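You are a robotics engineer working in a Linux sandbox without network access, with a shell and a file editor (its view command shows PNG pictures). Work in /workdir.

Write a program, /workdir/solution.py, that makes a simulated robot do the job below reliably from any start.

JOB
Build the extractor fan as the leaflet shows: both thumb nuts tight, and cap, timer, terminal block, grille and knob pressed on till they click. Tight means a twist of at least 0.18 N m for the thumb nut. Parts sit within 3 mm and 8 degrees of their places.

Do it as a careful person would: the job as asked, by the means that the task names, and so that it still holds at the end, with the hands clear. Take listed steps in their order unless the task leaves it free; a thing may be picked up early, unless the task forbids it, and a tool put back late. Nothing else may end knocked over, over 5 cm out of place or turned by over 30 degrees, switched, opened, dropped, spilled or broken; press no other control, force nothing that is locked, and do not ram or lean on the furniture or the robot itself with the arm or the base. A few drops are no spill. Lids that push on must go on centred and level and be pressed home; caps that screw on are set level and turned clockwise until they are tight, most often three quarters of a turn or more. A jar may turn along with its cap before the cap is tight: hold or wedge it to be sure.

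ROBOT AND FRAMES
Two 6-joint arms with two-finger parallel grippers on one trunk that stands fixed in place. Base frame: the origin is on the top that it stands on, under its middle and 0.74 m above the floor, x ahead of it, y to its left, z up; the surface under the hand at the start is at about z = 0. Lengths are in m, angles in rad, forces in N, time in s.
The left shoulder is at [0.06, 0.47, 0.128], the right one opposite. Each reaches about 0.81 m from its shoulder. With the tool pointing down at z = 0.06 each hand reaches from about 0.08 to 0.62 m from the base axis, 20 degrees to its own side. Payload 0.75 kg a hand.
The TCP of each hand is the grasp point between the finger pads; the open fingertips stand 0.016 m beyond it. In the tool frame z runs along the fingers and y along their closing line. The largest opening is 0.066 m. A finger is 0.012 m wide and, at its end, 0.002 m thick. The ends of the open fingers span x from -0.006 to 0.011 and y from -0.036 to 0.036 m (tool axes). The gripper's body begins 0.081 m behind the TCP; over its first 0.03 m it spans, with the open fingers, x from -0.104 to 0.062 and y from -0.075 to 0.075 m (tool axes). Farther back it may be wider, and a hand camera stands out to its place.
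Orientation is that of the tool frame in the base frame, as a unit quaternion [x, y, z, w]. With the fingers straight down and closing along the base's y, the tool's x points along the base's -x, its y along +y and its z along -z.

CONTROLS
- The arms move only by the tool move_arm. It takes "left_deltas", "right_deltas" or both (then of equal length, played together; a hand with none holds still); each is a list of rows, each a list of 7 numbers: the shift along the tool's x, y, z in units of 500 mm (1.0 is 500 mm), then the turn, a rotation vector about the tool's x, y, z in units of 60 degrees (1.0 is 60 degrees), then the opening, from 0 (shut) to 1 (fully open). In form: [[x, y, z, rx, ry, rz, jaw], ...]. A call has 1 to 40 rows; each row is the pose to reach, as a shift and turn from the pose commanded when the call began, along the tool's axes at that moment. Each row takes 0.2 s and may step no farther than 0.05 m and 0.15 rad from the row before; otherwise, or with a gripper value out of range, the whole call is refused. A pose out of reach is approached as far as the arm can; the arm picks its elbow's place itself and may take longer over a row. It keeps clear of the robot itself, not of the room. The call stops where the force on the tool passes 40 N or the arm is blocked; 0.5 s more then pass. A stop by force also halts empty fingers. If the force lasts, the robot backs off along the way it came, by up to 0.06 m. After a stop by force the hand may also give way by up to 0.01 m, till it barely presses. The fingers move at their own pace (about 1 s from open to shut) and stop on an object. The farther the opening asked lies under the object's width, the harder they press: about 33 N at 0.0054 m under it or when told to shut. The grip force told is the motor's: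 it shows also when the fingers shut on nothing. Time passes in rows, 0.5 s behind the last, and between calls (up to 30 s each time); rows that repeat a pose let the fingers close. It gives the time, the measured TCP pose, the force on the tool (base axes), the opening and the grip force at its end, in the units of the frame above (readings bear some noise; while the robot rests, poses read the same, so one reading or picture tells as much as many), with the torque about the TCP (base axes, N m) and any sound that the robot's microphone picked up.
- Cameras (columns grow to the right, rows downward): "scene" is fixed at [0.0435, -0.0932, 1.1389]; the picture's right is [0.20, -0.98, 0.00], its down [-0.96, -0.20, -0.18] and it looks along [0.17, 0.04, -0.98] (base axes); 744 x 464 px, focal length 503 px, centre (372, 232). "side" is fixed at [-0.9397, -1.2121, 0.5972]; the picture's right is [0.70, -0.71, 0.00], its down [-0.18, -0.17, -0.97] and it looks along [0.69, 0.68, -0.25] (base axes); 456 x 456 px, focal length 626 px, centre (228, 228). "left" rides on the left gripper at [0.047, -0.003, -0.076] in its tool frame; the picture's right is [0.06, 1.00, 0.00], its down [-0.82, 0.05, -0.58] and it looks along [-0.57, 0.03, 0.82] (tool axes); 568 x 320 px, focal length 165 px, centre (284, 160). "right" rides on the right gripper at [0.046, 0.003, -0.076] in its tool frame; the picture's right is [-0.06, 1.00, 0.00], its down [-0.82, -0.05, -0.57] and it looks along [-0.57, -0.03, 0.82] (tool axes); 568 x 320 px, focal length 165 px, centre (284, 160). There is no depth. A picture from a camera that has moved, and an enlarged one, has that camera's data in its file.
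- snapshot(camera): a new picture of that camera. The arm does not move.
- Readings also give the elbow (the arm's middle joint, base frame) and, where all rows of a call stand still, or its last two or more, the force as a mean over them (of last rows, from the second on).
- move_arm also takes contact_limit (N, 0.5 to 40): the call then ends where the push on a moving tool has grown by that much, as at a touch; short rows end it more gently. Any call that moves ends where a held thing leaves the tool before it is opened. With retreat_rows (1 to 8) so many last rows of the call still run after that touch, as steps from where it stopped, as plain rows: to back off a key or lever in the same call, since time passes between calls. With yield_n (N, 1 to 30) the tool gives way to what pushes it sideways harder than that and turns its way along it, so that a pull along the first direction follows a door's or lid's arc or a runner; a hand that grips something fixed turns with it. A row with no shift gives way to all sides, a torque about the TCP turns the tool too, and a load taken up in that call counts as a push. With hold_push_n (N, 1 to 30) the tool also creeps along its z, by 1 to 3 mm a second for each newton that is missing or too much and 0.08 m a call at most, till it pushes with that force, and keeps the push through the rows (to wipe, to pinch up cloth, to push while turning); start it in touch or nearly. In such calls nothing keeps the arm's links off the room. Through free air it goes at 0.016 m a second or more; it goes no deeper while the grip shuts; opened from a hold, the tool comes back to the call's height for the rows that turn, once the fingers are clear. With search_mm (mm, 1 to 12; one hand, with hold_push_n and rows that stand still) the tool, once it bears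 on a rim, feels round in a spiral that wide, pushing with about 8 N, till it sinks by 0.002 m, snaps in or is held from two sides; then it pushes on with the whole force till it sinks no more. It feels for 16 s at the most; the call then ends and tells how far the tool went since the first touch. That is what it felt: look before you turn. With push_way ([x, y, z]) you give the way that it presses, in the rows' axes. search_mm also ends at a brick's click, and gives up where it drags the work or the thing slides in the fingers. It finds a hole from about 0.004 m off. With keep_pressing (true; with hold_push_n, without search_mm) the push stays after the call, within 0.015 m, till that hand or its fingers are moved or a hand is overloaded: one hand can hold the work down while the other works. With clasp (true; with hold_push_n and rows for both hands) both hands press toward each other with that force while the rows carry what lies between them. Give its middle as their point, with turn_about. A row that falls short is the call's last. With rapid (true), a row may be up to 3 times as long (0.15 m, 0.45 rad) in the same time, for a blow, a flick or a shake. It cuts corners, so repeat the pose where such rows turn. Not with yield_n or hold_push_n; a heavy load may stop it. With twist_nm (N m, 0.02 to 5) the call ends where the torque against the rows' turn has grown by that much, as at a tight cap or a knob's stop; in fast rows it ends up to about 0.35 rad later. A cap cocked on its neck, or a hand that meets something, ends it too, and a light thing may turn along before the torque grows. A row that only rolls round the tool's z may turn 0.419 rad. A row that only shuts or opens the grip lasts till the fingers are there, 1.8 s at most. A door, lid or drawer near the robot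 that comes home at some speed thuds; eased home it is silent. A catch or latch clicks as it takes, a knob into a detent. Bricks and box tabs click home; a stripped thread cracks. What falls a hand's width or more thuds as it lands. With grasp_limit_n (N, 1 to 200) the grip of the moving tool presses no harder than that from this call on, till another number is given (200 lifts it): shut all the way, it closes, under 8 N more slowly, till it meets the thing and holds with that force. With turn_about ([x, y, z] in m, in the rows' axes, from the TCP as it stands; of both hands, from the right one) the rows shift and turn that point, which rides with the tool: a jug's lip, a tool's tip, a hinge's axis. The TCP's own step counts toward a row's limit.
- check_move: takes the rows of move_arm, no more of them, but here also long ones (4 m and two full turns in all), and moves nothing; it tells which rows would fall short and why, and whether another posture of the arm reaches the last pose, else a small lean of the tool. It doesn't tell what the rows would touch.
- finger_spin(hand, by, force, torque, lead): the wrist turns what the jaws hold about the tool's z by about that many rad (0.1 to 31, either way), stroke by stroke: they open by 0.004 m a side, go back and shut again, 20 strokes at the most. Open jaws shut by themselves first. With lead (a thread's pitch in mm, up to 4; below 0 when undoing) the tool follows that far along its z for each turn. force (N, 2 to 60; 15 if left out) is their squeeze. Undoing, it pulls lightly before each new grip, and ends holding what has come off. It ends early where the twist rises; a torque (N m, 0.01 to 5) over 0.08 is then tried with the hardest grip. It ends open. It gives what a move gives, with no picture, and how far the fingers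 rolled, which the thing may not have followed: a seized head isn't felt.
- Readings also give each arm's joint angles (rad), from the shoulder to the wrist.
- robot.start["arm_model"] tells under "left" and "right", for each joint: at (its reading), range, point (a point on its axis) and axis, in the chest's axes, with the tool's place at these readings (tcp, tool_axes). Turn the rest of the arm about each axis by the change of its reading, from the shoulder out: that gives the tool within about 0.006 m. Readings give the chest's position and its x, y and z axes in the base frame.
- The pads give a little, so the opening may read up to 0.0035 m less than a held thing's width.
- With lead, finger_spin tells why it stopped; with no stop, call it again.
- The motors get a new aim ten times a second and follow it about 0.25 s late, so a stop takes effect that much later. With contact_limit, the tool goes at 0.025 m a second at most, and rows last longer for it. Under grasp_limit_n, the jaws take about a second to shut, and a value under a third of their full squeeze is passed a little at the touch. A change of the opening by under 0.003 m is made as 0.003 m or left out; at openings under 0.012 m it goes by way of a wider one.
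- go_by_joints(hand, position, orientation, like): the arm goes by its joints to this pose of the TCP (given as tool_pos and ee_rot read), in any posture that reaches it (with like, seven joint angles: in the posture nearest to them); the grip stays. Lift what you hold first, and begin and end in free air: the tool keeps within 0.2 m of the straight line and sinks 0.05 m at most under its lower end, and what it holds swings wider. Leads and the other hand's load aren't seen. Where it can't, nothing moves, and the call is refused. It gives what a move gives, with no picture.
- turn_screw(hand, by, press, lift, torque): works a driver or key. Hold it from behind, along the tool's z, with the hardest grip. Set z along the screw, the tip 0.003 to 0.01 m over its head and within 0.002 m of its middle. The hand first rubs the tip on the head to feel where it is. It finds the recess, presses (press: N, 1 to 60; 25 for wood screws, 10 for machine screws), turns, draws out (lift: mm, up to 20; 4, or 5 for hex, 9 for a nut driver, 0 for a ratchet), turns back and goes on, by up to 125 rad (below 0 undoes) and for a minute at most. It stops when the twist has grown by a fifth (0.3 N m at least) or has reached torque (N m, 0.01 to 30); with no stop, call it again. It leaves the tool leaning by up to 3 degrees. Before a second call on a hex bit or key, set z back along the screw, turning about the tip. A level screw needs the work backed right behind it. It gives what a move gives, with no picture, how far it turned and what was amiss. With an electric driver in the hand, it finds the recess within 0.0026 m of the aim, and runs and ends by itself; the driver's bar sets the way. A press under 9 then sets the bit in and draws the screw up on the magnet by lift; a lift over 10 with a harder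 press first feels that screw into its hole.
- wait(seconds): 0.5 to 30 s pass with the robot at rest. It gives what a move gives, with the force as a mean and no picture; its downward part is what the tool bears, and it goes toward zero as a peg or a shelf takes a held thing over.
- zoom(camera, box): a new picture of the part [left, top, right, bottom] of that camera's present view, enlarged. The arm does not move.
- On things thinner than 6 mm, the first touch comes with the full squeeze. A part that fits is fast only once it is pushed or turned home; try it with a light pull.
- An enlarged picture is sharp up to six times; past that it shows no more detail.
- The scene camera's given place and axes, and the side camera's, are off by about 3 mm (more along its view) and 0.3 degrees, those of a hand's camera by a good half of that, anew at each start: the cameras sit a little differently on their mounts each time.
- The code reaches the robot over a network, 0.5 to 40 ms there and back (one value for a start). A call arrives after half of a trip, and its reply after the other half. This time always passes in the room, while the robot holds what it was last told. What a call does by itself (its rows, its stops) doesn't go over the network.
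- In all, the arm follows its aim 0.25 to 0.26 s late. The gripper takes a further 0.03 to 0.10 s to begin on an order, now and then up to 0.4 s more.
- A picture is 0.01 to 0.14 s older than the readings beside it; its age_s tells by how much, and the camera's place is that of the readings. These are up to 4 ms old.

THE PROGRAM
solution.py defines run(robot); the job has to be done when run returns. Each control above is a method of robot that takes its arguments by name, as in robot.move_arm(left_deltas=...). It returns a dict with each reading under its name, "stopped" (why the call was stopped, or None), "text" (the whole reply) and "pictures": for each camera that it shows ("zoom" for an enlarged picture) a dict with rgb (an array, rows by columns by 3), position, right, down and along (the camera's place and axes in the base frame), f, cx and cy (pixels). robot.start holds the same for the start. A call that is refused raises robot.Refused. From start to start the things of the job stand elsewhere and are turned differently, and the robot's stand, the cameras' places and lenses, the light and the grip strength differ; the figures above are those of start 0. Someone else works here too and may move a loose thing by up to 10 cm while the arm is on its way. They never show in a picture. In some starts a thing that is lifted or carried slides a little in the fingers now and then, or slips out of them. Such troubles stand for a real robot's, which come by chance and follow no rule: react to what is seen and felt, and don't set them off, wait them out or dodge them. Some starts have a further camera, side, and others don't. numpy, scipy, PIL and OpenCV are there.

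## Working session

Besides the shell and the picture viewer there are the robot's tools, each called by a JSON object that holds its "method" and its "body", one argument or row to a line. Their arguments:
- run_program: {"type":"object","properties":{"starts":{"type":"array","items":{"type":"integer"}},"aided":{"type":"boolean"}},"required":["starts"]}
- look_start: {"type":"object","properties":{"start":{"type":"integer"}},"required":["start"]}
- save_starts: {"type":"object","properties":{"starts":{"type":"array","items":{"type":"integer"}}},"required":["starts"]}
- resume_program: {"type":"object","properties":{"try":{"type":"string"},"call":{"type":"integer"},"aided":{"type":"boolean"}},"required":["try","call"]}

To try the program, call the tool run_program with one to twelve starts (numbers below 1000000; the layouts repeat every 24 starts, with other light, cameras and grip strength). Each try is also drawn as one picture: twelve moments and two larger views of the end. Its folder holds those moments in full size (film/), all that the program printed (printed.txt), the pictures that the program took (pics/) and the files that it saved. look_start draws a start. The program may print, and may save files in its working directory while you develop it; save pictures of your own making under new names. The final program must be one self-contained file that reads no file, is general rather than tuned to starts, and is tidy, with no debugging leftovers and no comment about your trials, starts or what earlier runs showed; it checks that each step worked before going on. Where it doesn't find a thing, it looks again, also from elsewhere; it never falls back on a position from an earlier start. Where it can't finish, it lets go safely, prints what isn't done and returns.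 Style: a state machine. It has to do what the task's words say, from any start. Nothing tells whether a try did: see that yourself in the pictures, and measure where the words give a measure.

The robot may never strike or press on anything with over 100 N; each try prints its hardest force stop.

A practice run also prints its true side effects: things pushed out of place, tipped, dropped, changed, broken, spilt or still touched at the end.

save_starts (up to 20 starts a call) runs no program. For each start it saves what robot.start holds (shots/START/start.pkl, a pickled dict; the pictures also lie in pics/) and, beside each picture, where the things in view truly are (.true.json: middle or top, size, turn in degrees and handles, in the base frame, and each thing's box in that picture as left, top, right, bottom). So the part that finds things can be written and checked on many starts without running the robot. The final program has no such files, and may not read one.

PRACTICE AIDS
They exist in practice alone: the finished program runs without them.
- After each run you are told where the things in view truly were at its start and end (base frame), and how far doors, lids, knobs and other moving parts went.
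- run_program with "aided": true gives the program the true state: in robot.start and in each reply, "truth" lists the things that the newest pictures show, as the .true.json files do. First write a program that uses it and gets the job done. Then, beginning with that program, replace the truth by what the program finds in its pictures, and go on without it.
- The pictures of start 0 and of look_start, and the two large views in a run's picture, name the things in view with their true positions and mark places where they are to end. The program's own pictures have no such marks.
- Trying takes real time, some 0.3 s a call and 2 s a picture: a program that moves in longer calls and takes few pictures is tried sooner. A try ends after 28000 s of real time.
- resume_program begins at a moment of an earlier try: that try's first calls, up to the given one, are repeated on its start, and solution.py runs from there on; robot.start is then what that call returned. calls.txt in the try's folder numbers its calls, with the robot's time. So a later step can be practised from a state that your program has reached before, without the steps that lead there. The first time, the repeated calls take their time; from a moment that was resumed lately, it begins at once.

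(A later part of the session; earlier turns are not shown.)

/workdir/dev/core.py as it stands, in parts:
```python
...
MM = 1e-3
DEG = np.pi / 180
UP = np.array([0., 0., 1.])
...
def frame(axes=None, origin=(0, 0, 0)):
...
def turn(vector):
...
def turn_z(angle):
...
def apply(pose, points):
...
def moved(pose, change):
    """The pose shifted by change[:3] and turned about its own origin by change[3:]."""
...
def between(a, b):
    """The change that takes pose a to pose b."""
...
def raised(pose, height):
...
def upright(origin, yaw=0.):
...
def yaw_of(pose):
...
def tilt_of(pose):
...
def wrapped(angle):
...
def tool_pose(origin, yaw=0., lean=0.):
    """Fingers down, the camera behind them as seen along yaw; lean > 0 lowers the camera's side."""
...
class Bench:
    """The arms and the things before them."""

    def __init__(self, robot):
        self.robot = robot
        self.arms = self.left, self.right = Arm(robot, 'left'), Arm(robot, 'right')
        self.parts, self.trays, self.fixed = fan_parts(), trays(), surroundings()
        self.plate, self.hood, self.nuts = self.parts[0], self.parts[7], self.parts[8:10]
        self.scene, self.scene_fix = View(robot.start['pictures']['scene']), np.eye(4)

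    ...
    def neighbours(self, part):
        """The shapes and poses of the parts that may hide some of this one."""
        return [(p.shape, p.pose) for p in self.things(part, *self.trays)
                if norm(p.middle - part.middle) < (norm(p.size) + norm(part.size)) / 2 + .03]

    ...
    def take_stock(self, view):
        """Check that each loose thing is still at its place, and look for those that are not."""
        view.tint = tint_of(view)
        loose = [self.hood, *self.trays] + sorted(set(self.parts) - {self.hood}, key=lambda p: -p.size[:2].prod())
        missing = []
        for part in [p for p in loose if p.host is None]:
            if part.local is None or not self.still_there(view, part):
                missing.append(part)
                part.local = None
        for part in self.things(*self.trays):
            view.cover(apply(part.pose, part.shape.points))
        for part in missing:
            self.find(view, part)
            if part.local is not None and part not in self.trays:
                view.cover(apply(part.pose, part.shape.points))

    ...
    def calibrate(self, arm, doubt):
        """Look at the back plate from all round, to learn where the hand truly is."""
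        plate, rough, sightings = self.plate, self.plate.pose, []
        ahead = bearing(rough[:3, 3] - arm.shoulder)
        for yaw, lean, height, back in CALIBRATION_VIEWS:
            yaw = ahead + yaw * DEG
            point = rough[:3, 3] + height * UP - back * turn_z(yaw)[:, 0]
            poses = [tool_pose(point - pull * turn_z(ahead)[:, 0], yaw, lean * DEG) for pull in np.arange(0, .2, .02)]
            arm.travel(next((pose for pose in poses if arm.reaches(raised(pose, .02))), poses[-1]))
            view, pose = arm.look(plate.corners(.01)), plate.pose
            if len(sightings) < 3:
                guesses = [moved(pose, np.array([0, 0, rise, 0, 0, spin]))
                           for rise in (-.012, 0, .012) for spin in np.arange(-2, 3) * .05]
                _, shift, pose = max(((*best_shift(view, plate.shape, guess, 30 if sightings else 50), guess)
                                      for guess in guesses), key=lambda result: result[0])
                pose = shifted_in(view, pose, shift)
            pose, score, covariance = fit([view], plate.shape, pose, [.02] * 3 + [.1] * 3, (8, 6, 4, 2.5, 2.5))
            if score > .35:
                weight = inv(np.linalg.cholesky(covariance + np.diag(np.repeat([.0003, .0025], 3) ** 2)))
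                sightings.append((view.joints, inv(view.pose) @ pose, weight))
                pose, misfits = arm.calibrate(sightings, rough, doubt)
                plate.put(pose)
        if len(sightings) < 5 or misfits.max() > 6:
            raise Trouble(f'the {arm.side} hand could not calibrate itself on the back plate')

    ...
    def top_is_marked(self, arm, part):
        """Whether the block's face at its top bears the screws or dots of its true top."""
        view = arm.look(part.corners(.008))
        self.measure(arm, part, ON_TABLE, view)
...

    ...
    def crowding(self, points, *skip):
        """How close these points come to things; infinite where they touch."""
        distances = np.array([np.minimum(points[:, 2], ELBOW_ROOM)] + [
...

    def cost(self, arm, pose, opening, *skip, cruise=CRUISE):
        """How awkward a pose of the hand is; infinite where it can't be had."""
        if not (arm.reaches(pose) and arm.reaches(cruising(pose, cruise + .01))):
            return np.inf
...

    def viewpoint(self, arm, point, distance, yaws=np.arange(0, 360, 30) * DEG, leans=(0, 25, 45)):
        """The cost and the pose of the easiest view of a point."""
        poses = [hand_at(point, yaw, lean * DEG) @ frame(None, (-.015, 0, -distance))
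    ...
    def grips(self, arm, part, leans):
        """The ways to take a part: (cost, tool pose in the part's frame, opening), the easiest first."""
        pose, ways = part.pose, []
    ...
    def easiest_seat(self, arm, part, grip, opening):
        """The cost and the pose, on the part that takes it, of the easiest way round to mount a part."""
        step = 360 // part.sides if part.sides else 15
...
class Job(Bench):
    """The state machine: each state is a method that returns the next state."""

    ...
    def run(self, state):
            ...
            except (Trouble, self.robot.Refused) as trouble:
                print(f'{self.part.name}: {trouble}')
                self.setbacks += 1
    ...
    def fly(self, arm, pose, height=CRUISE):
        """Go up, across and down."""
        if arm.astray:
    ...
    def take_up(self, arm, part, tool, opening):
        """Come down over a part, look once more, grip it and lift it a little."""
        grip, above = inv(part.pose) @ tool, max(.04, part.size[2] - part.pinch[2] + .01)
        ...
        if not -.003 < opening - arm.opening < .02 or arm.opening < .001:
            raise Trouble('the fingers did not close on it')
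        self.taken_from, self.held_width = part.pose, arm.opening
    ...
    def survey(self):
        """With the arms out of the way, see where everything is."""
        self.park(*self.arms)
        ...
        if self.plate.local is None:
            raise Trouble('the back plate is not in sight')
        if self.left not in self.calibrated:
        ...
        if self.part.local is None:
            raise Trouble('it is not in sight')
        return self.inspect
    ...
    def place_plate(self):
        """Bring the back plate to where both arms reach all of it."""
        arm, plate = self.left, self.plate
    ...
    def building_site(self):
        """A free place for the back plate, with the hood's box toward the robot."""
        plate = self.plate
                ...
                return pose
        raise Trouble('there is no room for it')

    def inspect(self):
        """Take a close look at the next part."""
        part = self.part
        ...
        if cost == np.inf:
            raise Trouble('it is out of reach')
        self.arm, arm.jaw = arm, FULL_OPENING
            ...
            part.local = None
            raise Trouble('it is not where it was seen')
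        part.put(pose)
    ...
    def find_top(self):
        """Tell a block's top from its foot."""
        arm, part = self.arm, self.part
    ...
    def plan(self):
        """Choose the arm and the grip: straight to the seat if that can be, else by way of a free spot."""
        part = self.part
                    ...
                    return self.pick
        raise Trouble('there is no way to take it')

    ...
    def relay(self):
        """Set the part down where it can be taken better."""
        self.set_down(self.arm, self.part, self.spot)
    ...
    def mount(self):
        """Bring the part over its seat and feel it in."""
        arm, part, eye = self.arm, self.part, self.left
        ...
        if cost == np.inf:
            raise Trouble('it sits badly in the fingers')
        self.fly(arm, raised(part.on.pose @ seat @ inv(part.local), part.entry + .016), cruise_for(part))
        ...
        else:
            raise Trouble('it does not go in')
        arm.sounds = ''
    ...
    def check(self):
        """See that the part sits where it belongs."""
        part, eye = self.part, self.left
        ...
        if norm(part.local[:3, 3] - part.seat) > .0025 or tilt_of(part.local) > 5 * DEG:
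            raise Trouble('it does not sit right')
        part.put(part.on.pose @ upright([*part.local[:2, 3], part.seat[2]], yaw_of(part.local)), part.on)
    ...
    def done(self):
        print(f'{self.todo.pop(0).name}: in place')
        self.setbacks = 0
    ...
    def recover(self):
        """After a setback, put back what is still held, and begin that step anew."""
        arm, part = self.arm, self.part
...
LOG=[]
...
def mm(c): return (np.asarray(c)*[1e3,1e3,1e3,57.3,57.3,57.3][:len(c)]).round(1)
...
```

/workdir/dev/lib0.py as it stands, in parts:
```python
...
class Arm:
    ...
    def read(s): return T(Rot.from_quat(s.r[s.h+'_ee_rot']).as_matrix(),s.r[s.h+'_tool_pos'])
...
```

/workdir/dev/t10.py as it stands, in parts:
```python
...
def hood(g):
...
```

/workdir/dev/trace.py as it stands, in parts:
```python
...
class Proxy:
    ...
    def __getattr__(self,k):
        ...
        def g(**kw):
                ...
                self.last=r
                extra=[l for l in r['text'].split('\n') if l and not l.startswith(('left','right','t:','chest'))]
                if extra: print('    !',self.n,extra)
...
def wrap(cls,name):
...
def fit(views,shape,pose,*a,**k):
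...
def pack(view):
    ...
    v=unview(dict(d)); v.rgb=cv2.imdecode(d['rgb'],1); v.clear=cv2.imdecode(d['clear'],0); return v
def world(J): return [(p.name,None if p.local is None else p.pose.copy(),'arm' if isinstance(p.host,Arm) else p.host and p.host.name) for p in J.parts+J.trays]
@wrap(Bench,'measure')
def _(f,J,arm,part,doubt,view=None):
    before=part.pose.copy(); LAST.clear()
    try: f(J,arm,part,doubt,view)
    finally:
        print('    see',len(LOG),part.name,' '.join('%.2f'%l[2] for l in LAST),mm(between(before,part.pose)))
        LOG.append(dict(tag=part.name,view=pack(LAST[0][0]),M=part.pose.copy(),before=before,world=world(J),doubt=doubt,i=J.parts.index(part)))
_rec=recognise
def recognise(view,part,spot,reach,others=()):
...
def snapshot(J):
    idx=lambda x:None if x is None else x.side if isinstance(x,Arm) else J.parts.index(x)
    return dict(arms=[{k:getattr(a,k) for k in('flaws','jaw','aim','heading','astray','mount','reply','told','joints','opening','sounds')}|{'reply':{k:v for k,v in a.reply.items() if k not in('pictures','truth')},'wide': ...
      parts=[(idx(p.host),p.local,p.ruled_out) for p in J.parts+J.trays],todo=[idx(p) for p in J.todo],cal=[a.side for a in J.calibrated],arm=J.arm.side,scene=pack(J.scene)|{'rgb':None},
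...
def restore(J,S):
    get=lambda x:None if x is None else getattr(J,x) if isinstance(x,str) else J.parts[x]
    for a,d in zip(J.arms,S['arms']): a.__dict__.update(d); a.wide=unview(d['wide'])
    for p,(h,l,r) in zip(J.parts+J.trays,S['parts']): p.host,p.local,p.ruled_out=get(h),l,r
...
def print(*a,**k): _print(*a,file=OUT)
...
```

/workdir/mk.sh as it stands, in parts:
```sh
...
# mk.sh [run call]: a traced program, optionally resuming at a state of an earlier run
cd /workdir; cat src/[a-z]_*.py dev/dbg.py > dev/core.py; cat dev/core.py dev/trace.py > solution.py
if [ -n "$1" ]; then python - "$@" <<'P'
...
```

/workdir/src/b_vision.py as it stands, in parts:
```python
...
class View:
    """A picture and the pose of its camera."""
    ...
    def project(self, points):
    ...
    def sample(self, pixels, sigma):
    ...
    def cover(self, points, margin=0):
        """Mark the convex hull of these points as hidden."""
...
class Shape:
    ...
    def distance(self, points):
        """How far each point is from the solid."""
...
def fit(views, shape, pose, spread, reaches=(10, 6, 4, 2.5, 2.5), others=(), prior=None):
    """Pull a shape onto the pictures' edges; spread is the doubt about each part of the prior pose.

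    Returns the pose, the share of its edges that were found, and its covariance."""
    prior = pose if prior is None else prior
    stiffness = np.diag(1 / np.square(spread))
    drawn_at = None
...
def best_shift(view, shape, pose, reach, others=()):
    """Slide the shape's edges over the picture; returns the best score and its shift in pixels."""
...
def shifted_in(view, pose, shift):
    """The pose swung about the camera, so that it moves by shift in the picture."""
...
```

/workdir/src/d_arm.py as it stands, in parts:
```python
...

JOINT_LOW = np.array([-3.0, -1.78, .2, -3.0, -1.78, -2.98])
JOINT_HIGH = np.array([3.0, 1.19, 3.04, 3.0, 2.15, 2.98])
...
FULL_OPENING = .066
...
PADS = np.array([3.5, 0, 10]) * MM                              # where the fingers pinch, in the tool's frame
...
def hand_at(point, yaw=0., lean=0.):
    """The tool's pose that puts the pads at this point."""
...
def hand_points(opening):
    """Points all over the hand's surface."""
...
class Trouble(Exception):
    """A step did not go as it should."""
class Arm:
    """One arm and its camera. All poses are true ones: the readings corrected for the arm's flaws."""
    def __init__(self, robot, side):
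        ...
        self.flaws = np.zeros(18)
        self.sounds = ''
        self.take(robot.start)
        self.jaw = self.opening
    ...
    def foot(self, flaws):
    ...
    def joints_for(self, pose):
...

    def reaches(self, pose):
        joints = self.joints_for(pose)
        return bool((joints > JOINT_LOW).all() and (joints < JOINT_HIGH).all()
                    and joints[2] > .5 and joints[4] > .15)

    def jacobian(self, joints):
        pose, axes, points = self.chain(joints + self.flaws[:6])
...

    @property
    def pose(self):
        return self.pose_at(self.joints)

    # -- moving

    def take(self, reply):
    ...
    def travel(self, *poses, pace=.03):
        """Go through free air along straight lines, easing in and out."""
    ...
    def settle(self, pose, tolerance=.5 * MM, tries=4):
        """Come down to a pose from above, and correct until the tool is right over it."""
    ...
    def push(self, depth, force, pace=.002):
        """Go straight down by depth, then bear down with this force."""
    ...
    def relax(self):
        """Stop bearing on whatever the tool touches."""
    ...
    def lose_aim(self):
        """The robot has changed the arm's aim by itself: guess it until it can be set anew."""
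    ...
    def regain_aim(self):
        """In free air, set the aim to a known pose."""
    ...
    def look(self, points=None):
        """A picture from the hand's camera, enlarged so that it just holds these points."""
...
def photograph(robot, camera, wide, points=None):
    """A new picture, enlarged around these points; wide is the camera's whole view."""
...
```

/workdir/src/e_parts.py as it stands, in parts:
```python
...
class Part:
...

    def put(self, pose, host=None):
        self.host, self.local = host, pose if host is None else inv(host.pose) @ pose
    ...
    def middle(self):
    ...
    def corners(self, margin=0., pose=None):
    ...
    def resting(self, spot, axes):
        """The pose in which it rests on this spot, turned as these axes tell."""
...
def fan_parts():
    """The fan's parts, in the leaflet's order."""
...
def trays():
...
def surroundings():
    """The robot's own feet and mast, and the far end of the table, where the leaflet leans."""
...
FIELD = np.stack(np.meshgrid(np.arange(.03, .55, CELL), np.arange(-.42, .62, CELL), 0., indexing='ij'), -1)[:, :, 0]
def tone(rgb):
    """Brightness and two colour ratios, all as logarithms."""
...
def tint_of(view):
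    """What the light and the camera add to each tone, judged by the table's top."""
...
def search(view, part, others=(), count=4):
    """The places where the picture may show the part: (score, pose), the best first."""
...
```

```bash
cd /workdir && python - <<'E'
import re
def sub(path,a,b,n=1):
    s=open(path).read(); assert a in s,(path,a); open(path,'w').write(s.replace(a,b) if n==0 else s.replace(a,b,n))
sub('src/b_vision.py','''    """Pull a shape onto the pictures' edges; spread is the doubt about each part of the prior pose.

    Returns the pose, the share of its edges that were found, and its covariance."""
    prior = pose if prior is None else prior
    stiffness = np.diag(1 / np.square(spread))''','''    """Pull a shape onto the pictures' edges; spread is the doubt about each part of the prior pose,
    or a matrix whose columns are the changes that it may have undergone.

    Returns the pose, the share of its edges that were found, and its covariance."""
    prior = pose if prior is None else prior
    changes = np.diag(spread) if np.ndim(spread) == 1 else spread
    stiffness = inv(changes @ changes.T)''')
sub('src/d_arm.py','''    def reaches(self, pose):
        joints = self.joints_for(pose)
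        return bool((joints > JOINT_LOW).all() and (joints < JOINT_HIGH).all()
                    and joints[2] > .5 and joints[4] > .15)''','''    def reaches(self, pose, margin=0.):
        joints = self.joints_for(pose)
        return bool(((joints > JOINT_LOW + margin) & (joints < JOINT_HIGH - margin)).all())''')
sub('src/d_arm.py',"JOINT_LOW = np.array([-3.0, -1.78, .2, -3.0, -1.78, -2.98])","JOINT_LOW = np.array([-3.0, -1.78, .45, -3.0, .15, -2.98])")
sub('src/d_arm.py','''        self.sounds = ''
        self.take''','''        self.sounds, self.shunned = '', []
        self.take''')
sub('src/e_parts.py','''    def put(self, pose, host=None):''','''    @property
    def known(self):
        return self.local is not None and getattr(self.host, 'known', True)

    def put(self, pose, host=None):''')
sub('dev/trace.py',"""if l and not l.startswith(('left','right','t:','chest'))]""","""if l and not l.startswith(('left_','right_','t:','chest','stops so far'))]""")
sub('dev/trace.py',"None if p.local is None else p.pose.copy()","p.pose.copy() if p.known else None")
sub('dev/trace.py',"'opening','sounds')}","'opening','sounds','shunned')}")
E
cat > src/f_bench.py <<'E'


# ---------------------------------------------------------------- the bench: seeing and planning

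CLEAR_LEVEL = .125          # a hand and its load cross the table above this height
ELBOW_ROOM = .008           # nearer than this, a thing counts as in the way
ON_TABLE = (.005, .005, .002, .003, .003, .05)      # doubts about a pose: shifts and turns
IN_HAND = (.003, .003, .003, .006, .006, .03)
ASKEW = (.004, .004, .004, .05, .05, .05)
SEEN = .2                   # the least share of its edges by which a hand's camera knows a part
# Where the hand looks at the back plate from, to calibrate itself: yaw, lean, height, distance.
CALIBRATION_VIEWS = ((0, 10, .2, .06), (55, 0, .17, .02), (130, 0, .16, .02), (55, 25, .16, .1),
                     (0, -20, .15, -.04), (-55, 20, .16, .09), (-130, 0, .16, .02), (-15, 30, .15, .12))
SPOTS = np.array(list(itertools.product(np.arange(.1, .47, .02), np.arange(-.3, .53, .02), [0.])))
NO_LOAD = np.zeros((0, 3))


def bearing(vector):
    return np.arctan2(vector[1], vector[0])


def stands(part):
    return tilt_of(part.pose) < 30 * DEG


def cruising(pose, load=NO_LOAD):
    """The pose raised until the hand and its load (points in the tool's frame) pass over everything."""
    lowest = (np.vstack([hand_points(FULL_OPENING), load]) @ pose[2, :3]).min() + pose[2, 3]
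    return raised(pose, max(CLEAR_LEVEL - lowest, 0))


class Bench:
    """The arms and the things before them."""

    def __init__(self, robot):
        self.robot = robot
        self.arms = self.left, self.right = Arm(robot, 'left'), Arm(robot, 'right')
        self.parts, self.trays, self.fixed = fan_parts(), trays(), surroundings()
        self.plate, self.hood, self.nuts = self.parts[0], self.parts[7], self.parts[8:10]
        self.scene, self.scene_fix = View(robot.start['pictures']['scene']), np.eye(4)

    def things(self, *skip):
        return [p for p in self.parts + self.trays if p.known and p not in skip]

    def neighbours(self, part):
        """The shapes and poses of the parts that may hide some of this one."""
        return [(p.shape, p.pose) for p in self.things(part, *self.trays)
                if norm(p.middle - part.middle) < (norm(p.size) + norm(part.size)) / 2 + .03]

    def floor_under(self, point):
        on_tray = any(np.abs(apply(inv(tray.pose), point)[:2]).max() < .125 for tray in self.trays if tray.known)
        return np.array([*point[:2], .004 * on_tray])

    def face_of(self, part):
        """The part by which this one is seen: the hood stands for the back plate that it covers."""
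        return self.hood if part is self.plate and self.hood.host is part else part

    def put_by_face(self, part, pose):
        face = self.face_of(part)
        part.put(pose if face is part else pose @ inv(face.local), part.host)

    # -- seeing

    def scene_view(self):
        view = photograph(self.robot, 'scene', self.scene, FIELD[[0, 0, -1, -1], [0, -1, 0, -1]])
        view.pose = self.scene_fix @ view.told
        return view

    def take_stock(self, view):
        """Check that each loose thing is still at its place, and look for those that are not."""
        view.tint = tint_of(view)
        loose = [self.hood, *self.trays] + sorted(self.parts[:7] + self.parts[8:], key=lambda p: -p.size[:2].prod())
        missing = [p for p in loose if p.host is None and not (p.known and self.still_there(view, p))]
        for part in missing:
            part.local = None
        for part in self.things(*self.trays):
            view.cover(apply(part.pose, part.shape.points))
        for part in missing:
            self.find(view, part)
            if part.known and part not in self.trays:
                view.cover(apply(self.face_of(part).pose, self.face_of(part).shape.points))

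    def still_there(self, view, part):
        if part in self.trays:
            return True
        face = self.face_of(part)
        pose, score, _ = fit([view], face.shape, face.pose, ON_TABLE, (4, 3, 2.5), self.neighbours(face))
        return score > .3 and norm(between(face.pose, pose)[:2]) < .006

    def find(self, view, part):
        for score, pose in search(view, self.face_of(part)):
            if score > .14 and all(norm((pose[:3, 3] - spot)[:2]) > .015 for spot in part.ruled_out):
                self.put_by_face(part, pose)
                floor = self.floor_under(part.middle) * (part not in self.trays or [1, 1, 0])
                part.put(part.resting(floor, part.pose[:3, :3]))
                return

    def measure(self, arm, part, doubt, view=None):
        """Refine a part's pose with a hand's camera; what is mounted on it follows."""
        face = self.face_of(part)
        view = view or arm.look(face.corners(.008))
        others, pose = self.neighbours(face), face.pose
        best = fit([view], face.shape, pose, doubt, others=others)
        if best[1] < .45:
            reach = .012 * view.focal / norm(view.pose[:3, 3] - face.middle)
            guess = shifted_in(view, pose, best_shift(view, face.shape, pose, reach, others)[1])
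            second = fit([view], face.shape, guess, doubt, others=others, prior=pose)
            best = second if second[1] > best[1] + .05 else best
        if best[1] < SEEN:
            raise Trouble(f'the {face.name} is not where it was')
        self.put_by_face(part, best[0])

    def measure_load(self, arm, part):
        """See how a part sits in the fingers: it may have slid in them, or swung about the pads."""
        view = arm.look(part.corners(.014))
        pose, pads, closing = part.pose, apply(arm.pose, PADS), arm.pose[:3, 1]
        swing = np.r_[np.cross(closing, pose[:3, 3] - pads), closing]
        slid = np.c_[np.diag(IN_HAND), .1 * swing]
        reach = .008 * view.focal / norm(view.pose[:3, 3] - pads)
        guesses = [frame(turn(closing * angle), pads) @ frame(None, -pads) @ pose for angle in np.arange(-4, 5) * .07]
        shifts = sorted(((*best_shift(view, part.shape, guess, reach), guess) for guess in guesses),
                        key=lambda result: -result[0])
        fits = [fit([view], part.shape, shifted_in(view, guess, shift), slid, prior=guess)
                for _, shift, guess in shifts[:3]]
        steady = fit([view], part.shape, pose, IN_HAND)
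        pose, score, _ = max([steady, *fits], key=lambda result: result[1] + .05 * (result is steady))
        if score < SEEN:
            raise Trouble('it is not in the fingers as it was')
        part.put(pose, arm)

    def calibrate(self, arm, doubt):
        """Look at the back plate from all round, to learn where the hand truly is."""
        plate, rough, sightings = self.plate, self.plate.pose, []
        ahead, arm.flaws = bearing(rough[:3, 3] - arm.shoulder), 0 * arm.flaws
        for yaw, lean, height, back in CALIBRATION_VIEWS:
            yaw = ahead + yaw * DEG
            point = rough[:3, 3] + height * UP - back * turn_z(yaw)[:, 0]
            poses = [tool_pose(point - pull * turn_z(ahead)[:, 0], yaw, lean * DEG) for pull in np.arange(0, .2, .02)]
            arm.travel(next((pose for pose in poses if arm.reaches(raised(pose, .02), .05)), poses[-1]))
            view, pose = arm.look(plate.corners(.01)), plate.pose
            if len(sightings) < 3:
                guesses = [moved(pose, np.array([0, 0, rise, 0, 0, spin]))
                           for rise in (-.012, 0, .012) for spin in np.arange(-2, 3) * .05]
                _, shift, pose = max(((*best_shift(view, plate.shape, guess, 30 if sightings else 50), guess)
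                                      for guess in guesses), key=lambda result: result[0])
                pose = shifted_in(view, pose, shift)
            pose, score, covariance = fit([view], plate.shape, pose, [.02] * 3 + [.1] * 3, (8, 6, 4, 2.5, 2.5))
            if score > .3:
                weight = inv(np.linalg.cholesky(covariance + np.diag(np.repeat([.0003, .0025], 3) ** 2)))
                sightings.append((view.joints, inv(view.pose) @ pose, weight))
                pose, misfits = arm.calibrate(sightings, rough, doubt)
                plate.put(pose)
        if len(sightings) < 5 or misfits.max() > 6:
            raise Trouble(f'the {arm.side} hand could not calibrate itself on the back plate')

    def correct_scene(self, seen_at):
        """Set the scene camera right by the back plate, which it saw at seen_at and whose true pose is known now."""
        view, plate = self.scene_view(), self.plate
        pose, score, _ = fit([view], plate.shape, seen_at, (.02, .02, .015, .001, .001, .02), (6, 4, 3, 2.5, 2.5))
        if score < .2 or norm(view.project(pose[:3, 3]) - view.project(seen_at[:3, 3])) > 4:
            raise Trouble('it has been moved')
        self.scene_fix = plate.pose @ inv(pose) @ self.scene_fix
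        for part in self.things(plate):
            part.local = None

    def top_is_marked(self, arm, part):
        """Whether the block's face at its top bears the screws or dots of its true top."""
        view = arm.look(part.corners(.008))
        self.measure(arm, part, ON_TABLE, view)
        long_side = np.eye(3)[part.size[:2].argmax()]
        line = np.linspace(-.4, .4, 40)[:, None] * part.size * long_side + part.size * UP
        beside = .36 * part.size * np.cross(UP, long_side)
        middle, *sides = (tone(view.sample(view.project(apply(part.pose, line + k * beside)), 1.))
                          for k in (0, -1, 1))
        return (norm((middle - np.median(np.vstack(sides), 0))[:, 1:], axis=1) > .3).mean() > .15

    # -- planning

    def crowding(self, points, *skip):
        """How close these points come to things; infinite where they touch."""
        distances = np.array([np.minimum(points[:, 2], ELBOW_ROOM)] + [
            part.distances(points, ELBOW_ROOM) for part in [self.fixed, *self.things(*skip)]])
        return np.square(1 - distances / ELBOW_ROOM).sum() if distances.min() > .0007 else np.inf

    def cost(self, arm, pose, opening, *skip, load=NO_LOAD):
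        """How awkward a pose of the hand is; infinite where it can't be had."""
        strain = arm.strain(pose)
        if strain == np.inf or not arm.reaches(cruising(pose, load), .08):
            return np.inf
        return strain + self.crowding(apply(pose, hand_points(round(opening, 3))), *skip)

    def viewpoint(self, arm, point, distance, yaws=np.arange(0, 360, 30) * DEG, leans=(0, 25, 45)):
        """The cost and the pose of the easiest view of a point."""
        poses = [hand_at(point, yaw, lean * DEG) @ frame(None, (-.015, 0, -distance))
                 for yaw in yaws for lean in leans]
        return min(((self.cost(arm, pose, FULL_OPENING), pose) for pose in poses), key=lambda way: way[0])

    def grips(self, arm, part, leans):
        """The ways to take a part: (cost, tool pose in the part's frame, opening), the easiest first."""
        pose, ways = part.pose, []
        point = apply(pose, part.pinch)
        if not stands(part):
            point = part.middle + .002 * pose[:3, 2]
            point[2] = max(point[2], self.floor_under(point)[2] + .0115)
        if part.sides:
            flat = [k for k in range(1 if part.sides == 1 else 3) if abs(pose[2, k]) < .5]
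            closings = [(bearing(pose[:3, k]) + side * np.pi / 2, part.size[k] if k else part.width)
                        for k in flat for side in (1, -1)]
        else:
            closings = [(yaw * DEG, part.width) for yaw in range(0, 360, 15)]
        for (yaw, width), lean in itertools.product(closings, leans):
            tool = hand_at(point, yaw, lean * DEG)
            for gap, penalty in ((.006, 0), (.003, 3)):
                opening = min(width + 2 * gap, FULL_OPENING)
                cost = self.cost(arm, tool, opening, load=apply(inv(tool), part.corners())) + penalty
                if cost < np.inf:
                    ways.append((cost, inv(pose) @ tool, opening))
                    break
        return sorted(ways, key=lambda way: way[0])

    def easiest_seat(self, arm, part, grip, opening):
        """The cost and the pose, on the part that takes it, of the easiest way round to mount a part."""
        step, load = 360 // part.sides if part.sides else 15, part.corners(pose=inv(grip))
        seats = [upright(part.seat, yaw * DEG) for yaw in range(0, 360, step)]
        costs = [self.cost(arm, part.on.pose @ seat @ grip, opening, part, load=load) for seat in seats]
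        return min(costs), seats[np.argmin(costs)]

    def free_spots(self, part, suits):
        """Places on the table or a tray with room for a part."""
        radius = norm(np.sort(part.size)[1:]) / 2 if part.sides else part.size[0] / 2
        ring = np.array([turn_z(k * np.pi / 24)[:, 0] for k in range(48)])
        around = np.vstack([ring * r for r in np.arange(radius + .02, 0, -.008)]) + .009 * UP
        for spot in map(self.floor_under, filter(suits, SPOTS)):
            level = all(self.floor_under(spot + (radius + .012) * way)[2] == spot[2] for way in ring[::6])
            if level and self.crowding(around + spot, part) < 1:
                yield spot

    def easiest_spot(self, arm, part, grips, attitudes, suits):
        """Where to set a part down in one of these attitudes: (grip, opening, pose) or None."""
        ways = []
        for spot, axes in itertools.product(self.free_spots(part, suits), attitudes):
            pose, effort = part.resting(spot, axes), 2 * norm(spot - part.middle)
            ways += [(effort + first + arm.strain(pose @ grip), grip, opening, pose) for first, grip, opening in grips]
        best = np.inf, None
        for least, grip, opening, pose in sorted(ways, key=lambda way: way[0]):
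            if least >= best[0]:
                break
            cost = least - arm.strain(pose @ grip) + self.cost(arm, pose @ grip, opening, part)
            best = min(best, (cost, (grip, opening, pose)), key=lambda way: way[0])
        return best[1]
E
python - <<'E'
def sub(path,a,b,n=1):
    s=open(path).read(); assert a in s,(path,a); open(path,'w').write(s.replace(a,b) if n==0 else s.replace(a,b,n))
sub('/workdir/src/d_arm.py','''    def jacobian(self''','''    def strain(self, pose):
        """How awkward a pose is for the arm, or how like one that has gone wrong; infinite if out of reach."""
        joints = self.joints_for(pose)
        if not ((joints > JOINT_LOW + .1) & (joints < JOINT_HIGH - .1)).all():
            return np.inf
        bent = .3 * joints[5] ** 2 + .5 * joints[3] ** 2 + 6 * max(joints[2] - 2.15, 0) ** 2 + 1.5 * (1 + pose[2, 2])
        return bent + sum(3 * np.exp(-np.square((joints - other) / .4).sum()) for other in self.shunned)

    def jacobian(self''')
E
cat > src/g_job.py <<'E'


# ---------------------------------------------------------------- the job

PARKED = {'left': tool_pose([.36, .52, .2]), 'right': tool_pose([.36, -.47, .2])}
STANDING_LEANS = (-40, -35, -30, 50, 55, 60)        # leans of a grip that can tip a part upright
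PROBES = ((0, 0), (0, 0), (.9, 0), (-.9, 0), (0, .9), (0, -.9), (1.2, 1.2), (-1.2, -1.2), (1.2, -1.2), (-1.2, 1.2))
PATIENCE = 6                # setbacks with one part before the job is given up


class Job(Bench):
    """The state machine: each state is a method that returns the next state."""

    def __init__(self, robot):
        super().__init__(robot)
        self.todo = list(self.parts)
        self.calibrated, self.setbacks = [], 0
        self.arm = self.left                        # the arm at work
        self.grip = self.opening = self.spot = None         # how the part is taken, and where it is set down
        self.taken_from = self.held_width = None

    @property
    def part(self):
        return self.todo[0]

    @property
    def eye(self):
        """The arm whose camera guides a part to its seat: the hood hides its own from the hand that holds it."""
        return self.other(self.arm) if self.part is self.hood else self.arm

    def other(self, arm):
        return self.right if arm is self.left else self.left

    def run(self, state):
        while state:
            try:
                state = state()
            except (Trouble, self.robot.Refused) as trouble:
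                print(f'{self.part.name}: {trouble}')
                self.setbacks += 1
                state = self.recover

    def load_of(self, arm):
        return self.part.corners(pose=self.part.local) if self.todo and self.part.host is arm else NO_LOAD

    def fly(self, arm, pose):
        """Go up, across and down."""
        load = self.load_of(arm)
        if arm.astray:
            arm.travel(cruising(arm.pose, load), pace=.015)
            arm.regain_aim()
        way = [cruising(arm.pose, load), cruising(pose, load), pose]
        arm.travel(*[b for a, b in zip([arm.pose] + way, way) if np.abs(a - b).max() > .002] or [pose])

    def park(self, *arms):
        for arm in arms:
            if np.abs(arm.pose - PARKED[arm.side]).max() > .05:
                self.fly(arm, PARKED[arm.side])

    def take_up(self, arm, part, tool, opening):
        """Come down over a part, look once more, grip it and lift it a little."""
        grip, above = inv(part.pose) @ tool, max(.04, part.size[2] - part.pinch[2] + .01)
        arm.jaw = opening
        self.fly(arm, raised(tool, above))
        self.measure(arm, part, ON_TABLE)
        if norm((part.pose @ grip - tool)[:3, 3]) > .004:
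            arm.travel(raised(part.pose @ grip, above))
        arm.settle(part.pose @ grip, MM)
        arm.grip(0, part.squeeze)
        if not -.003 < opening - arm.opening < .02 or arm.opening < .001:
            raise Trouble('the fingers did not close on it')
        self.taken_from, self.held_width = part.pose, arm.opening
        part.put(part.pose, arm)
        arm.travel(raised(arm.pose, .028), pace=.01)
        self.measure_load(arm, part)

    def let_go(self, arm, part, host=None):
        arm.relax()
        part.put(part.pose, host)
        arm.grip(min(arm.opening + .01, FULL_OPENING))
        arm.travel(raised(arm.pose, .045), pace=.01)

    def set_down(self, arm, part, pose):
        """From above, lower the held part to this pose on the table."""
        arm.travel(raised(pose @ inv(part.local), .02))
        self.measure_load(arm, part)
        arm.settle(raised(pose @ inv(part.local), .002), .002)
        arm.push(max(part.pose[2, 3] - pose[2, 3], 0), 1.5)
        self.let_go(arm, part)
        part.put(frame(pose[:3, :3], [*part.pose[:2, 3], pose[2, 3]]))

    def carry_over(self, arm, part, pose):
        """Bring the held part high over this pose, and see how it has come through."""
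        self.fly(arm, cruising(pose @ inv(part.local), self.load_of(arm)))
        self.measure_load(arm, part)

    # -- the states

    def survey(self):
        """With the arms out of the way, see where everything is."""
        self.park(*self.arms)
        self.take_stock(self.scene_view())
        if not self.plate.known:
            raise Trouble('the back plate is not in sight')
        if self.left not in self.calibrated:
            return self.learn_left
        if self.part is self.plate:
            return self.place_plate
        if self.right not in self.calibrated:
            return self.learn_right
        if not self.part.known:
            raise Trouble('it is not in sight')
        return self.inspect

    def learn_left(self):
        seen_at = self.plate.pose
        self.calibrate(self.left, (.015, .015, 1e-5, 1e-5, 1e-5, .02))
        self.park(self.left)
        self.correct_scene(seen_at)
        self.calibrated.append(self.left)
        return self.survey

    def learn_right(self):
        self.calibrate(self.right, [1e-5] * 6)
        self.calibrated.append(self.right)
        return self.survey

    def place_plate(self):
        """Bring the back plate to where both arms reach all of it."""
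        arm, plate = self.left, self.plate
        self.arm = arm
        goal = self.building_site()
        grips = [hand_at(plate.pinch, yaw * DEG) for yaw in (86, 266)]
        grip = min(grips, key=lambda g: max(abs(arm.joints_for(pose @ g)[5]) for pose in (plate.pose, goal)))
        self.take_up(arm, plate, plate.pose @ grip, .018)
        grip, start = inv(plate.local), upright(self.taken_from[:3, 3], yaw_of(plate.pose))
        over = upright(goal[:3, 3], yaw_of(start))
        swing = (arm.joints_for(goal @ grip) - arm.joints_for(over @ grip))[5]
        swing += wrapped(yaw_of(goal) - yaw_of(over) - swing)
        way = [*np.linspace(start, over, 6), *(over @ upright((0, 0, 0), a) for a in np.linspace(0, swing, 19)[1:])]
        swept = np.vstack([apply(pose, footprint(plate, .003)) for pose in way])
        height = next((h for h in (.028, .05, .07) if self.crowding(swept + (h - .01) * UP, plate) < np.inf), .11)
        arm.travel(*[raised(pose, height) @ grip for pose in (start, over)], pace=.02)
        arm.travel(*[raised(pose, height) @ grip for pose in way[11::6]])
        self.set_down(arm, plate, goal)
        self.measure(arm, plate, ON_TABLE)
        return self.done

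    def building_site(self):
        """A free place for the back plate, with the hood's box toward the robot."""
        plate, wanted = self.plate, np.array([.275, .095, 0])
        offsets = itertools.product(np.arange(-4, 5) * .01, np.arange(-5, 6) * .01, [0])
        for offset in sorted(offsets, key=norm):
            pose = upright(wanted + offset, np.pi)
            studs = [cruising(hand_at(apply(pose, nut.seat))) for nut in self.nuts]
            if (all(self.left.reaches(raised(stud, .01), .1) for stud in studs)
                    and self.crowding(apply(pose, footprint(plate, .01) + .009 * UP), plate) == 0):
                return pose
        raise Trouble('there is no room for it')

    def inspect(self):
        """Take a close look at the next part."""
        part = self.part
        views = [(*self.viewpoint(arm, part.middle, .06 + part.size[0] / 2), arm) for arm in self.arms]
        cost, pose, arm = min(views, key=lambda view: view[0] + (view[2].sign * part.middle[1] > 0) * 10)
        if cost == np.inf:
            raise Trouble('it is out of reach')
        self.arm, arm.jaw = arm, FULL_OPENING
        self.park(self.other(arm))
        self.fly(arm, pose)
        view = arm.look(part.corners(.025))
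        score, pose = recognise(view, part, self.floor_under(part.middle), .012, self.neighbours(part))
        if score < SEEN:
            part.ruled_out.append(part.pose[:3, 3])
            part.local = None
            raise Trouble('it is not where it was seen')
        part.put(pose)
        return self.find_top if part.sides == 2 else self.plan

    def find_top(self):
        """Tell a block's top from its foot."""
        arm, part = self.arm, self.part
        flip = frame(np.diag([1, -1, -1]), part.size * UP)
        if not stands(part):
            ends = [(*self.viewpoint(arm, part.middle, .07, [bearing(-pose[:3, 2])], (20, 35)), pose)
                    for pose in (part.pose, part.pose @ flip)]
            cost, tool, pose = min(ends, key=lambda end: end[0])
            part.put(pose)
            self.fly(arm, tool)
        if not self.top_is_marked(arm, part):
            part.put(part.pose @ flip)
        return self.plan

    def plan(self):
        """Choose the arm and the grip: straight to the seat if that can be, else by way of a free spot."""
        part = self.part
        if stands(part):
            for leans, arm in itertools.product([[0]] + [[20, -20, 30, -30]] * (part not in self.nuts), self.arms):
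                ways = [(cost + self.easiest_seat(arm, part, grip, opening)[0], grip, opening)
                        for cost, grip, opening in self.grips(arm, part, leans)[:24]]
                cost, self.grip, self.opening = min(ways, key=lambda way: way[0], default=(np.inf, None, None))
                if cost < np.inf:
                    self.arm, self.spot = arm, None
                    return self.pick

        def handy(spot):
            return .27 < norm((spot - self.left.shoulder)[:2]) < .53

        turns = [turn_z(yaw * DEG) for yaw in range(0, 360, 30)]
        as_it_lies = [t @ part.pose[:3, :3] for t in turns]
        for arm in self.arms:
            for leans, attitudes in ((() if stands(part) else STANDING_LEANS, turns), ((0, 25), as_it_lies)):
                grips = [way for way in self.grips(arm, part, leans) if (attitudes[0] @ way[1][:3, 2])[2] < -.45][:3]
                way = grips and self.easiest_spot(arm, part, grips, attitudes, handy)
                if way:
                    self.arm, (self.grip, self.opening, self.spot) = arm, way
                    return self.pick
        raise Trouble('there is no way to take it')

    def pick(self):
        self.park(self.other(self.arm))
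        self.take_up(self.arm, self.part, self.part.pose @ self.grip, self.opening)
        return self.mount if self.spot is None else self.relay

    def relay(self):
        """Set the part down where it can be taken better."""
        self.carry_over(self.arm, self.part, self.spot)
        self.set_down(self.arm, self.part, self.spot)
        return self.inspect

    def choose_seat(self):
        cost, seat = self.easiest_seat(self.arm, self.part, inv(self.part.local), self.arm.opening + .01)
        if cost == np.inf:
            raise Trouble('it sits badly in the fingers')
        return seat

    def mount(self):
        """Bring the part over its seat and feel it in."""
        arm, part, eye = self.arm, self.part, self.eye
        if eye is not arm:
            eye.jaw = FULL_OPENING
            toward = bearing(self.plate.middle - PARKED[eye.side][:3, 3] * UP - [self.plate.middle[0], -eye.sign, 0])
            self.fly(eye, hand_at(self.plate.middle, toward, 45 * DEG) @ frame(None, (-.03, 0, -.17)))
            self.measure(eye, self.plate, ON_TABLE)
        self.carry_over(arm, part, part.on.pose @ self.choose_seat())
        self.measure(eye, self.plate, ON_TABLE)
        seat = self.choose_seat()
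        for probe in PROBES:
            arm.travel(raised(part.on.pose @ seat @ inv(part.local), part.entry + .016), pace=.015)
            if eye is arm:
                self.measure(arm, self.plate, ON_TABLE)
                self.measure_load(arm, part)
            else:
                self.measure(eye, part, ASKEW)
            goal = part.on.pose @ seat
            tool = moved(goal, np.r_[probe, 0, 0, 0, 0] * MM) @ inv(part.local)
            arm.settle(raised(tool, part.entry + .0025))
            arm.push(max(arm.pose[2, 3] - tool[2, 3] - part.entry + .002, 0), 2)
            height = part.pose[2, 3] - goal[2, 3]
            if part in self.nuts:
                return self.tighten
            if height < part.entry - .0012:
                break
        else:
            raise Trouble('it does not go in')
        arm.sounds = ''
        arm.push(max(height, 0), 2)
        for _ in range(5):
            if part.clicks and 'snap' not in arm.sounds:
                arm.push(0, 4)
        self.let_go(arm, part, part.on)
        return self.check

    def tighten(self):
        arm, part = self.arm, self.part
        arm.relax()
        for k in range(4):
            arm.take(self.robot.finger_spin(hand=arm.side, by=6.3, force=15, torque=.25, lead=1.))
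            print(arm.reply['text'][:600])
            arm.lose_aim()
            arm.look(part.corners(.02))
        raise SystemExit

    def check(self):
        """See that the part sits where it belongs."""
        part, eye = self.part, self.eye
        if part is self.hood:
            part.put(part.pose)
            self.measure(eye, part, ASKEW)
            part.put(part.pose, part.on)
        else:
            self.measure(eye, self.plate, ON_TABLE)
            self.measure(eye, part, ASKEW)
        if norm(part.local[:3, 3] - part.seat) > .0025 or tilt_of(part.local) > 5 * DEG:
            raise Trouble('it does not sit right')
        part.put(part.on.pose @ upright([*part.local[:2, 3], part.seat[2]], yaw_of(part.local)), part.on)
        return self.done

    def done(self):
        print(f'{self.todo.pop(0).name}: in place')
        self.setbacks = 0
        return self.survey if self.todo else self.finish

    def recover(self):
        """After a setback, put back what is still held, and begin that step anew."""
        arm, part = self.arm, self.part
        if self.setbacks > PATIENCE + 2:
            return None
        if part.host is arm:
            arm.take(self.robot.wait(seconds=1.))
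            if arm.opening > max(self.held_width - .004, .001):
                self.park(self.other(arm))
                self.carry_over(arm, part, self.taken_from)
                self.set_down(arm, part, self.taken_from)
            else:
                part.host = part.local = None
        if arm.jaw == 0:
            arm.grip(min(arm.opening + .01, FULL_OPENING))
        return self.survey if self.setbacks <= PATIENCE else self.finish

    def finish(self):
        self.park(*self.arms)


def footprint(part, margin):
    """Points all over the ground that a part covers."""
    x, y = (np.linspace(-half, half, int(half / .005)) for half in part.size[:2] / 2 + margin)
    return np.array(list(itertools.product(x, y, [0.])))


def run(robot):
    job = Job(robot)
    job.run(job.survey)
E
python - <<'E'
def sub(path,a,b,n=1):
    s=open(path).read(); assert a in s,(path,a); open(path,'w').write(s.replace(a,b) if n==0 else s.replace(a,b,n))
sub('/workdir/src/g_job.py',"""            toward = bearing(self.plate.middle - PARKED[eye.side][:3, 3] * UP - [self.plate.middle[0], -eye.sign, 0])
            self.fly(eye, hand_at(self.plate.middle, toward, 45 * DEG)""","""            self.fly(eye, hand_at(self.plate.middle, eye.sign * np.pi / 2, 45 * DEG)""")
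sub('/workdir/dev/trace.py',"_rec=recognise","""@wrap(Bench,'measure_load')
def _(f,J,arm,part):
    before=part.pose.copy(); LAST.clear()
    try: f(J,arm,part)
    finally:
        c=between(before,part.pose); T=arm.pose[:3,:3].T; pads=apply(arm.pose,PADS)
        print('    load',len(LOG),part.name,'%.2f (%.2f)'%(LAST[-1][2],max(l[2] for l in LAST[:-1])),mm(np.r_[T@(apply(part.pose@inv(before),pads)-pads),T@c[3:]]))
        LOG.append(dict(tag=part.name,view=pack(LAST[0][0]),M=part.pose.copy(),before=before,world=world(J),load=arm.pose,i=J.parts.index(part)))
_rec=recognise""")
sub('/workdir/dev/trace.py',"""    before=part.pose.copy(); LAST.clear()
    try: f(J,arm,part,doubt,view)
    finally:
""","""    p0=part; part=J.face_of(part); before=part.pose.copy(); LAST.clear()
    try: f(J,arm,p0,doubt,view)
    finally:
""")
sub('/workdir/dev/trace.py',"a.__dict__.update(d);","a.__dict__.update(d);")
E
./mk.sh 019 423 inspect
```

```text
runs/019_start0 (423, 'inspect')
```

{"method": "resume_program", "body": {
  "try": "019_start0",
  "call": 423,
  "aided": true
}}

```text
start 0: the program ran to its end; ended at 1045 s after 96 calls; force stops 0; side effects: fan nut0 is still touched; picture: runs/020_start0/film.png
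truly, at the start (base frame, m): fan back plate middle [0.322, 0.075, 0.04], turned 5.0 degrees; fan motor middle [0.426, 0.293, 0.03], turned 31.0 degrees; impeller middle [0.403, 0.413, 0.014], turned -90.0 degrees; capacitor middle [0.168, 0.257, 0.019], turned 132.0 degrees; fan hood middle [0.396, -0.184, 0.047], turned -95.0 degrees; filter pad middle [0.249, -0.237, 0.013], turned -95.0 degrees; spinner cap middle [0.33, 0.251, 0.011], turned 60.0 degrees; timer module middle [0.315, 0.317, 0.017], turned -70.0 degrees; terminal block middle [0.258, 0.25, 0.012], turned -20.0 degrees; thumb nut middle [0.15, -0.171, 0.008], turned 99.0 degrees; thumb nut middle [0.224, -0.176, 0.012], turned -31.0 degrees; round grille middle [0.279, 0.421, 0.022], turned -90.0 degrees; timer knob middle [0.196, 0.423, 0.007], turned 125.0 degrees; purple face cloth middle [0.347, -0.433, 0.018], its own corners [[0.353, -0.424, 0.003], [0.462, -0.379, 0.003], [0.301, -0.505, 0.003], [0.203, -0.389, 0.004]], 34% lying open; bathroom cleaner spray middle [0.437, -0.722, 0.25], turned -8.0 degrees; green parts tray middle [0.345, 0.355, 0.006], turned -90.0 degrees
truly, at the end (base frame, m): fan back plate middle [0.268, 0.099, 0.04], turned 178.0 degrees; fan motor middle [0.292, 0.098, 0.031], turned 9.0 degrees; impeller middle [0.292, 0.098, 0.039], turned -140.0 degrees; fan hood middle [0.268, 0.099, 0.048], turned 179.0 degrees; filter pad middle [0.249, -0.237, 0.013], turned -95.0 degrees; spinner cap middle [0.292, 0.098, 0.055], turned 86.0 degrees; timer module middle [0.201, 0.058, 0.021], turned 178.0 degrees; terminal block middle [0.203, 0.134, 0.019], turned -2.0 degrees; thumb nut middle [0.188, 0.163, 0.078], turned 144.0 degrees; thumb nut middle [0.224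, -0.176, 0.012], turned -31.0 degrees; round grille middle [0.279, 0.421, 0.022], turned -90.0 degrees; timer knob middle [0.196, 0.423, 0.007], turned 125.0 degrees; purple face cloth middle [0.347, -0.433, 0.018], its own corners [[0.353, -0.424, 0.003], [0.462, -0.379, 0.003], [0.301, -0.505, 0.003], [0.203, -0.389, 0.004]], 34% lying open; green parts tray middle [0.345, 0.355, 0.006], turned -90.0 degrees; bathroom cleaner spray middle [0.437, -0.722, 0.25], turned -8.0 degrees; sanitiser spray middle [0.308, -0.731, 0.25], turned -5.0 degrees
 0.08]
right_torque: [-0.02, -0.01, 0.01]
right_opening: 0.066
right_finger_force: 0.0
right_joint
t: 1045.3
left_tool_pos: [0.204, 0.1596, 0.0849]
left_ee_rot: [0.945, -0.327, -0.004, 0.0]
left_contact_force: [0.6, -0.6, -0.2]
left_torque: [0.0, -0.07, 0.02]
left_opening: 0.0172
left_finger_force: 14.1
left_joint angles: [1.133, 0.061, 0.0, 1.993, 0.005, 1.094, -2.677]
left_elbow: [0.0931, 0.4, 0.424]
right_tool_pos: [0.3608, -0.4648, 0.1976]
right_ee_rot: [-0.009, 0.999, 0.034, -0.003]
right_contact_force: [-1.3, 0.0, -0.2]
right_torque: [0.01, 0.01, -0.02]
right_opening: 0.066
right_finger_force: 0.2
right_joint angles: [-0.028, -0.182, 0.0, 1.876, 0.068, 1.456, -0.054]
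right_elbow: [0.0
 left: ['thumb nut', 'thumb nut', 'filter pad', 'knob', 'grille']
```

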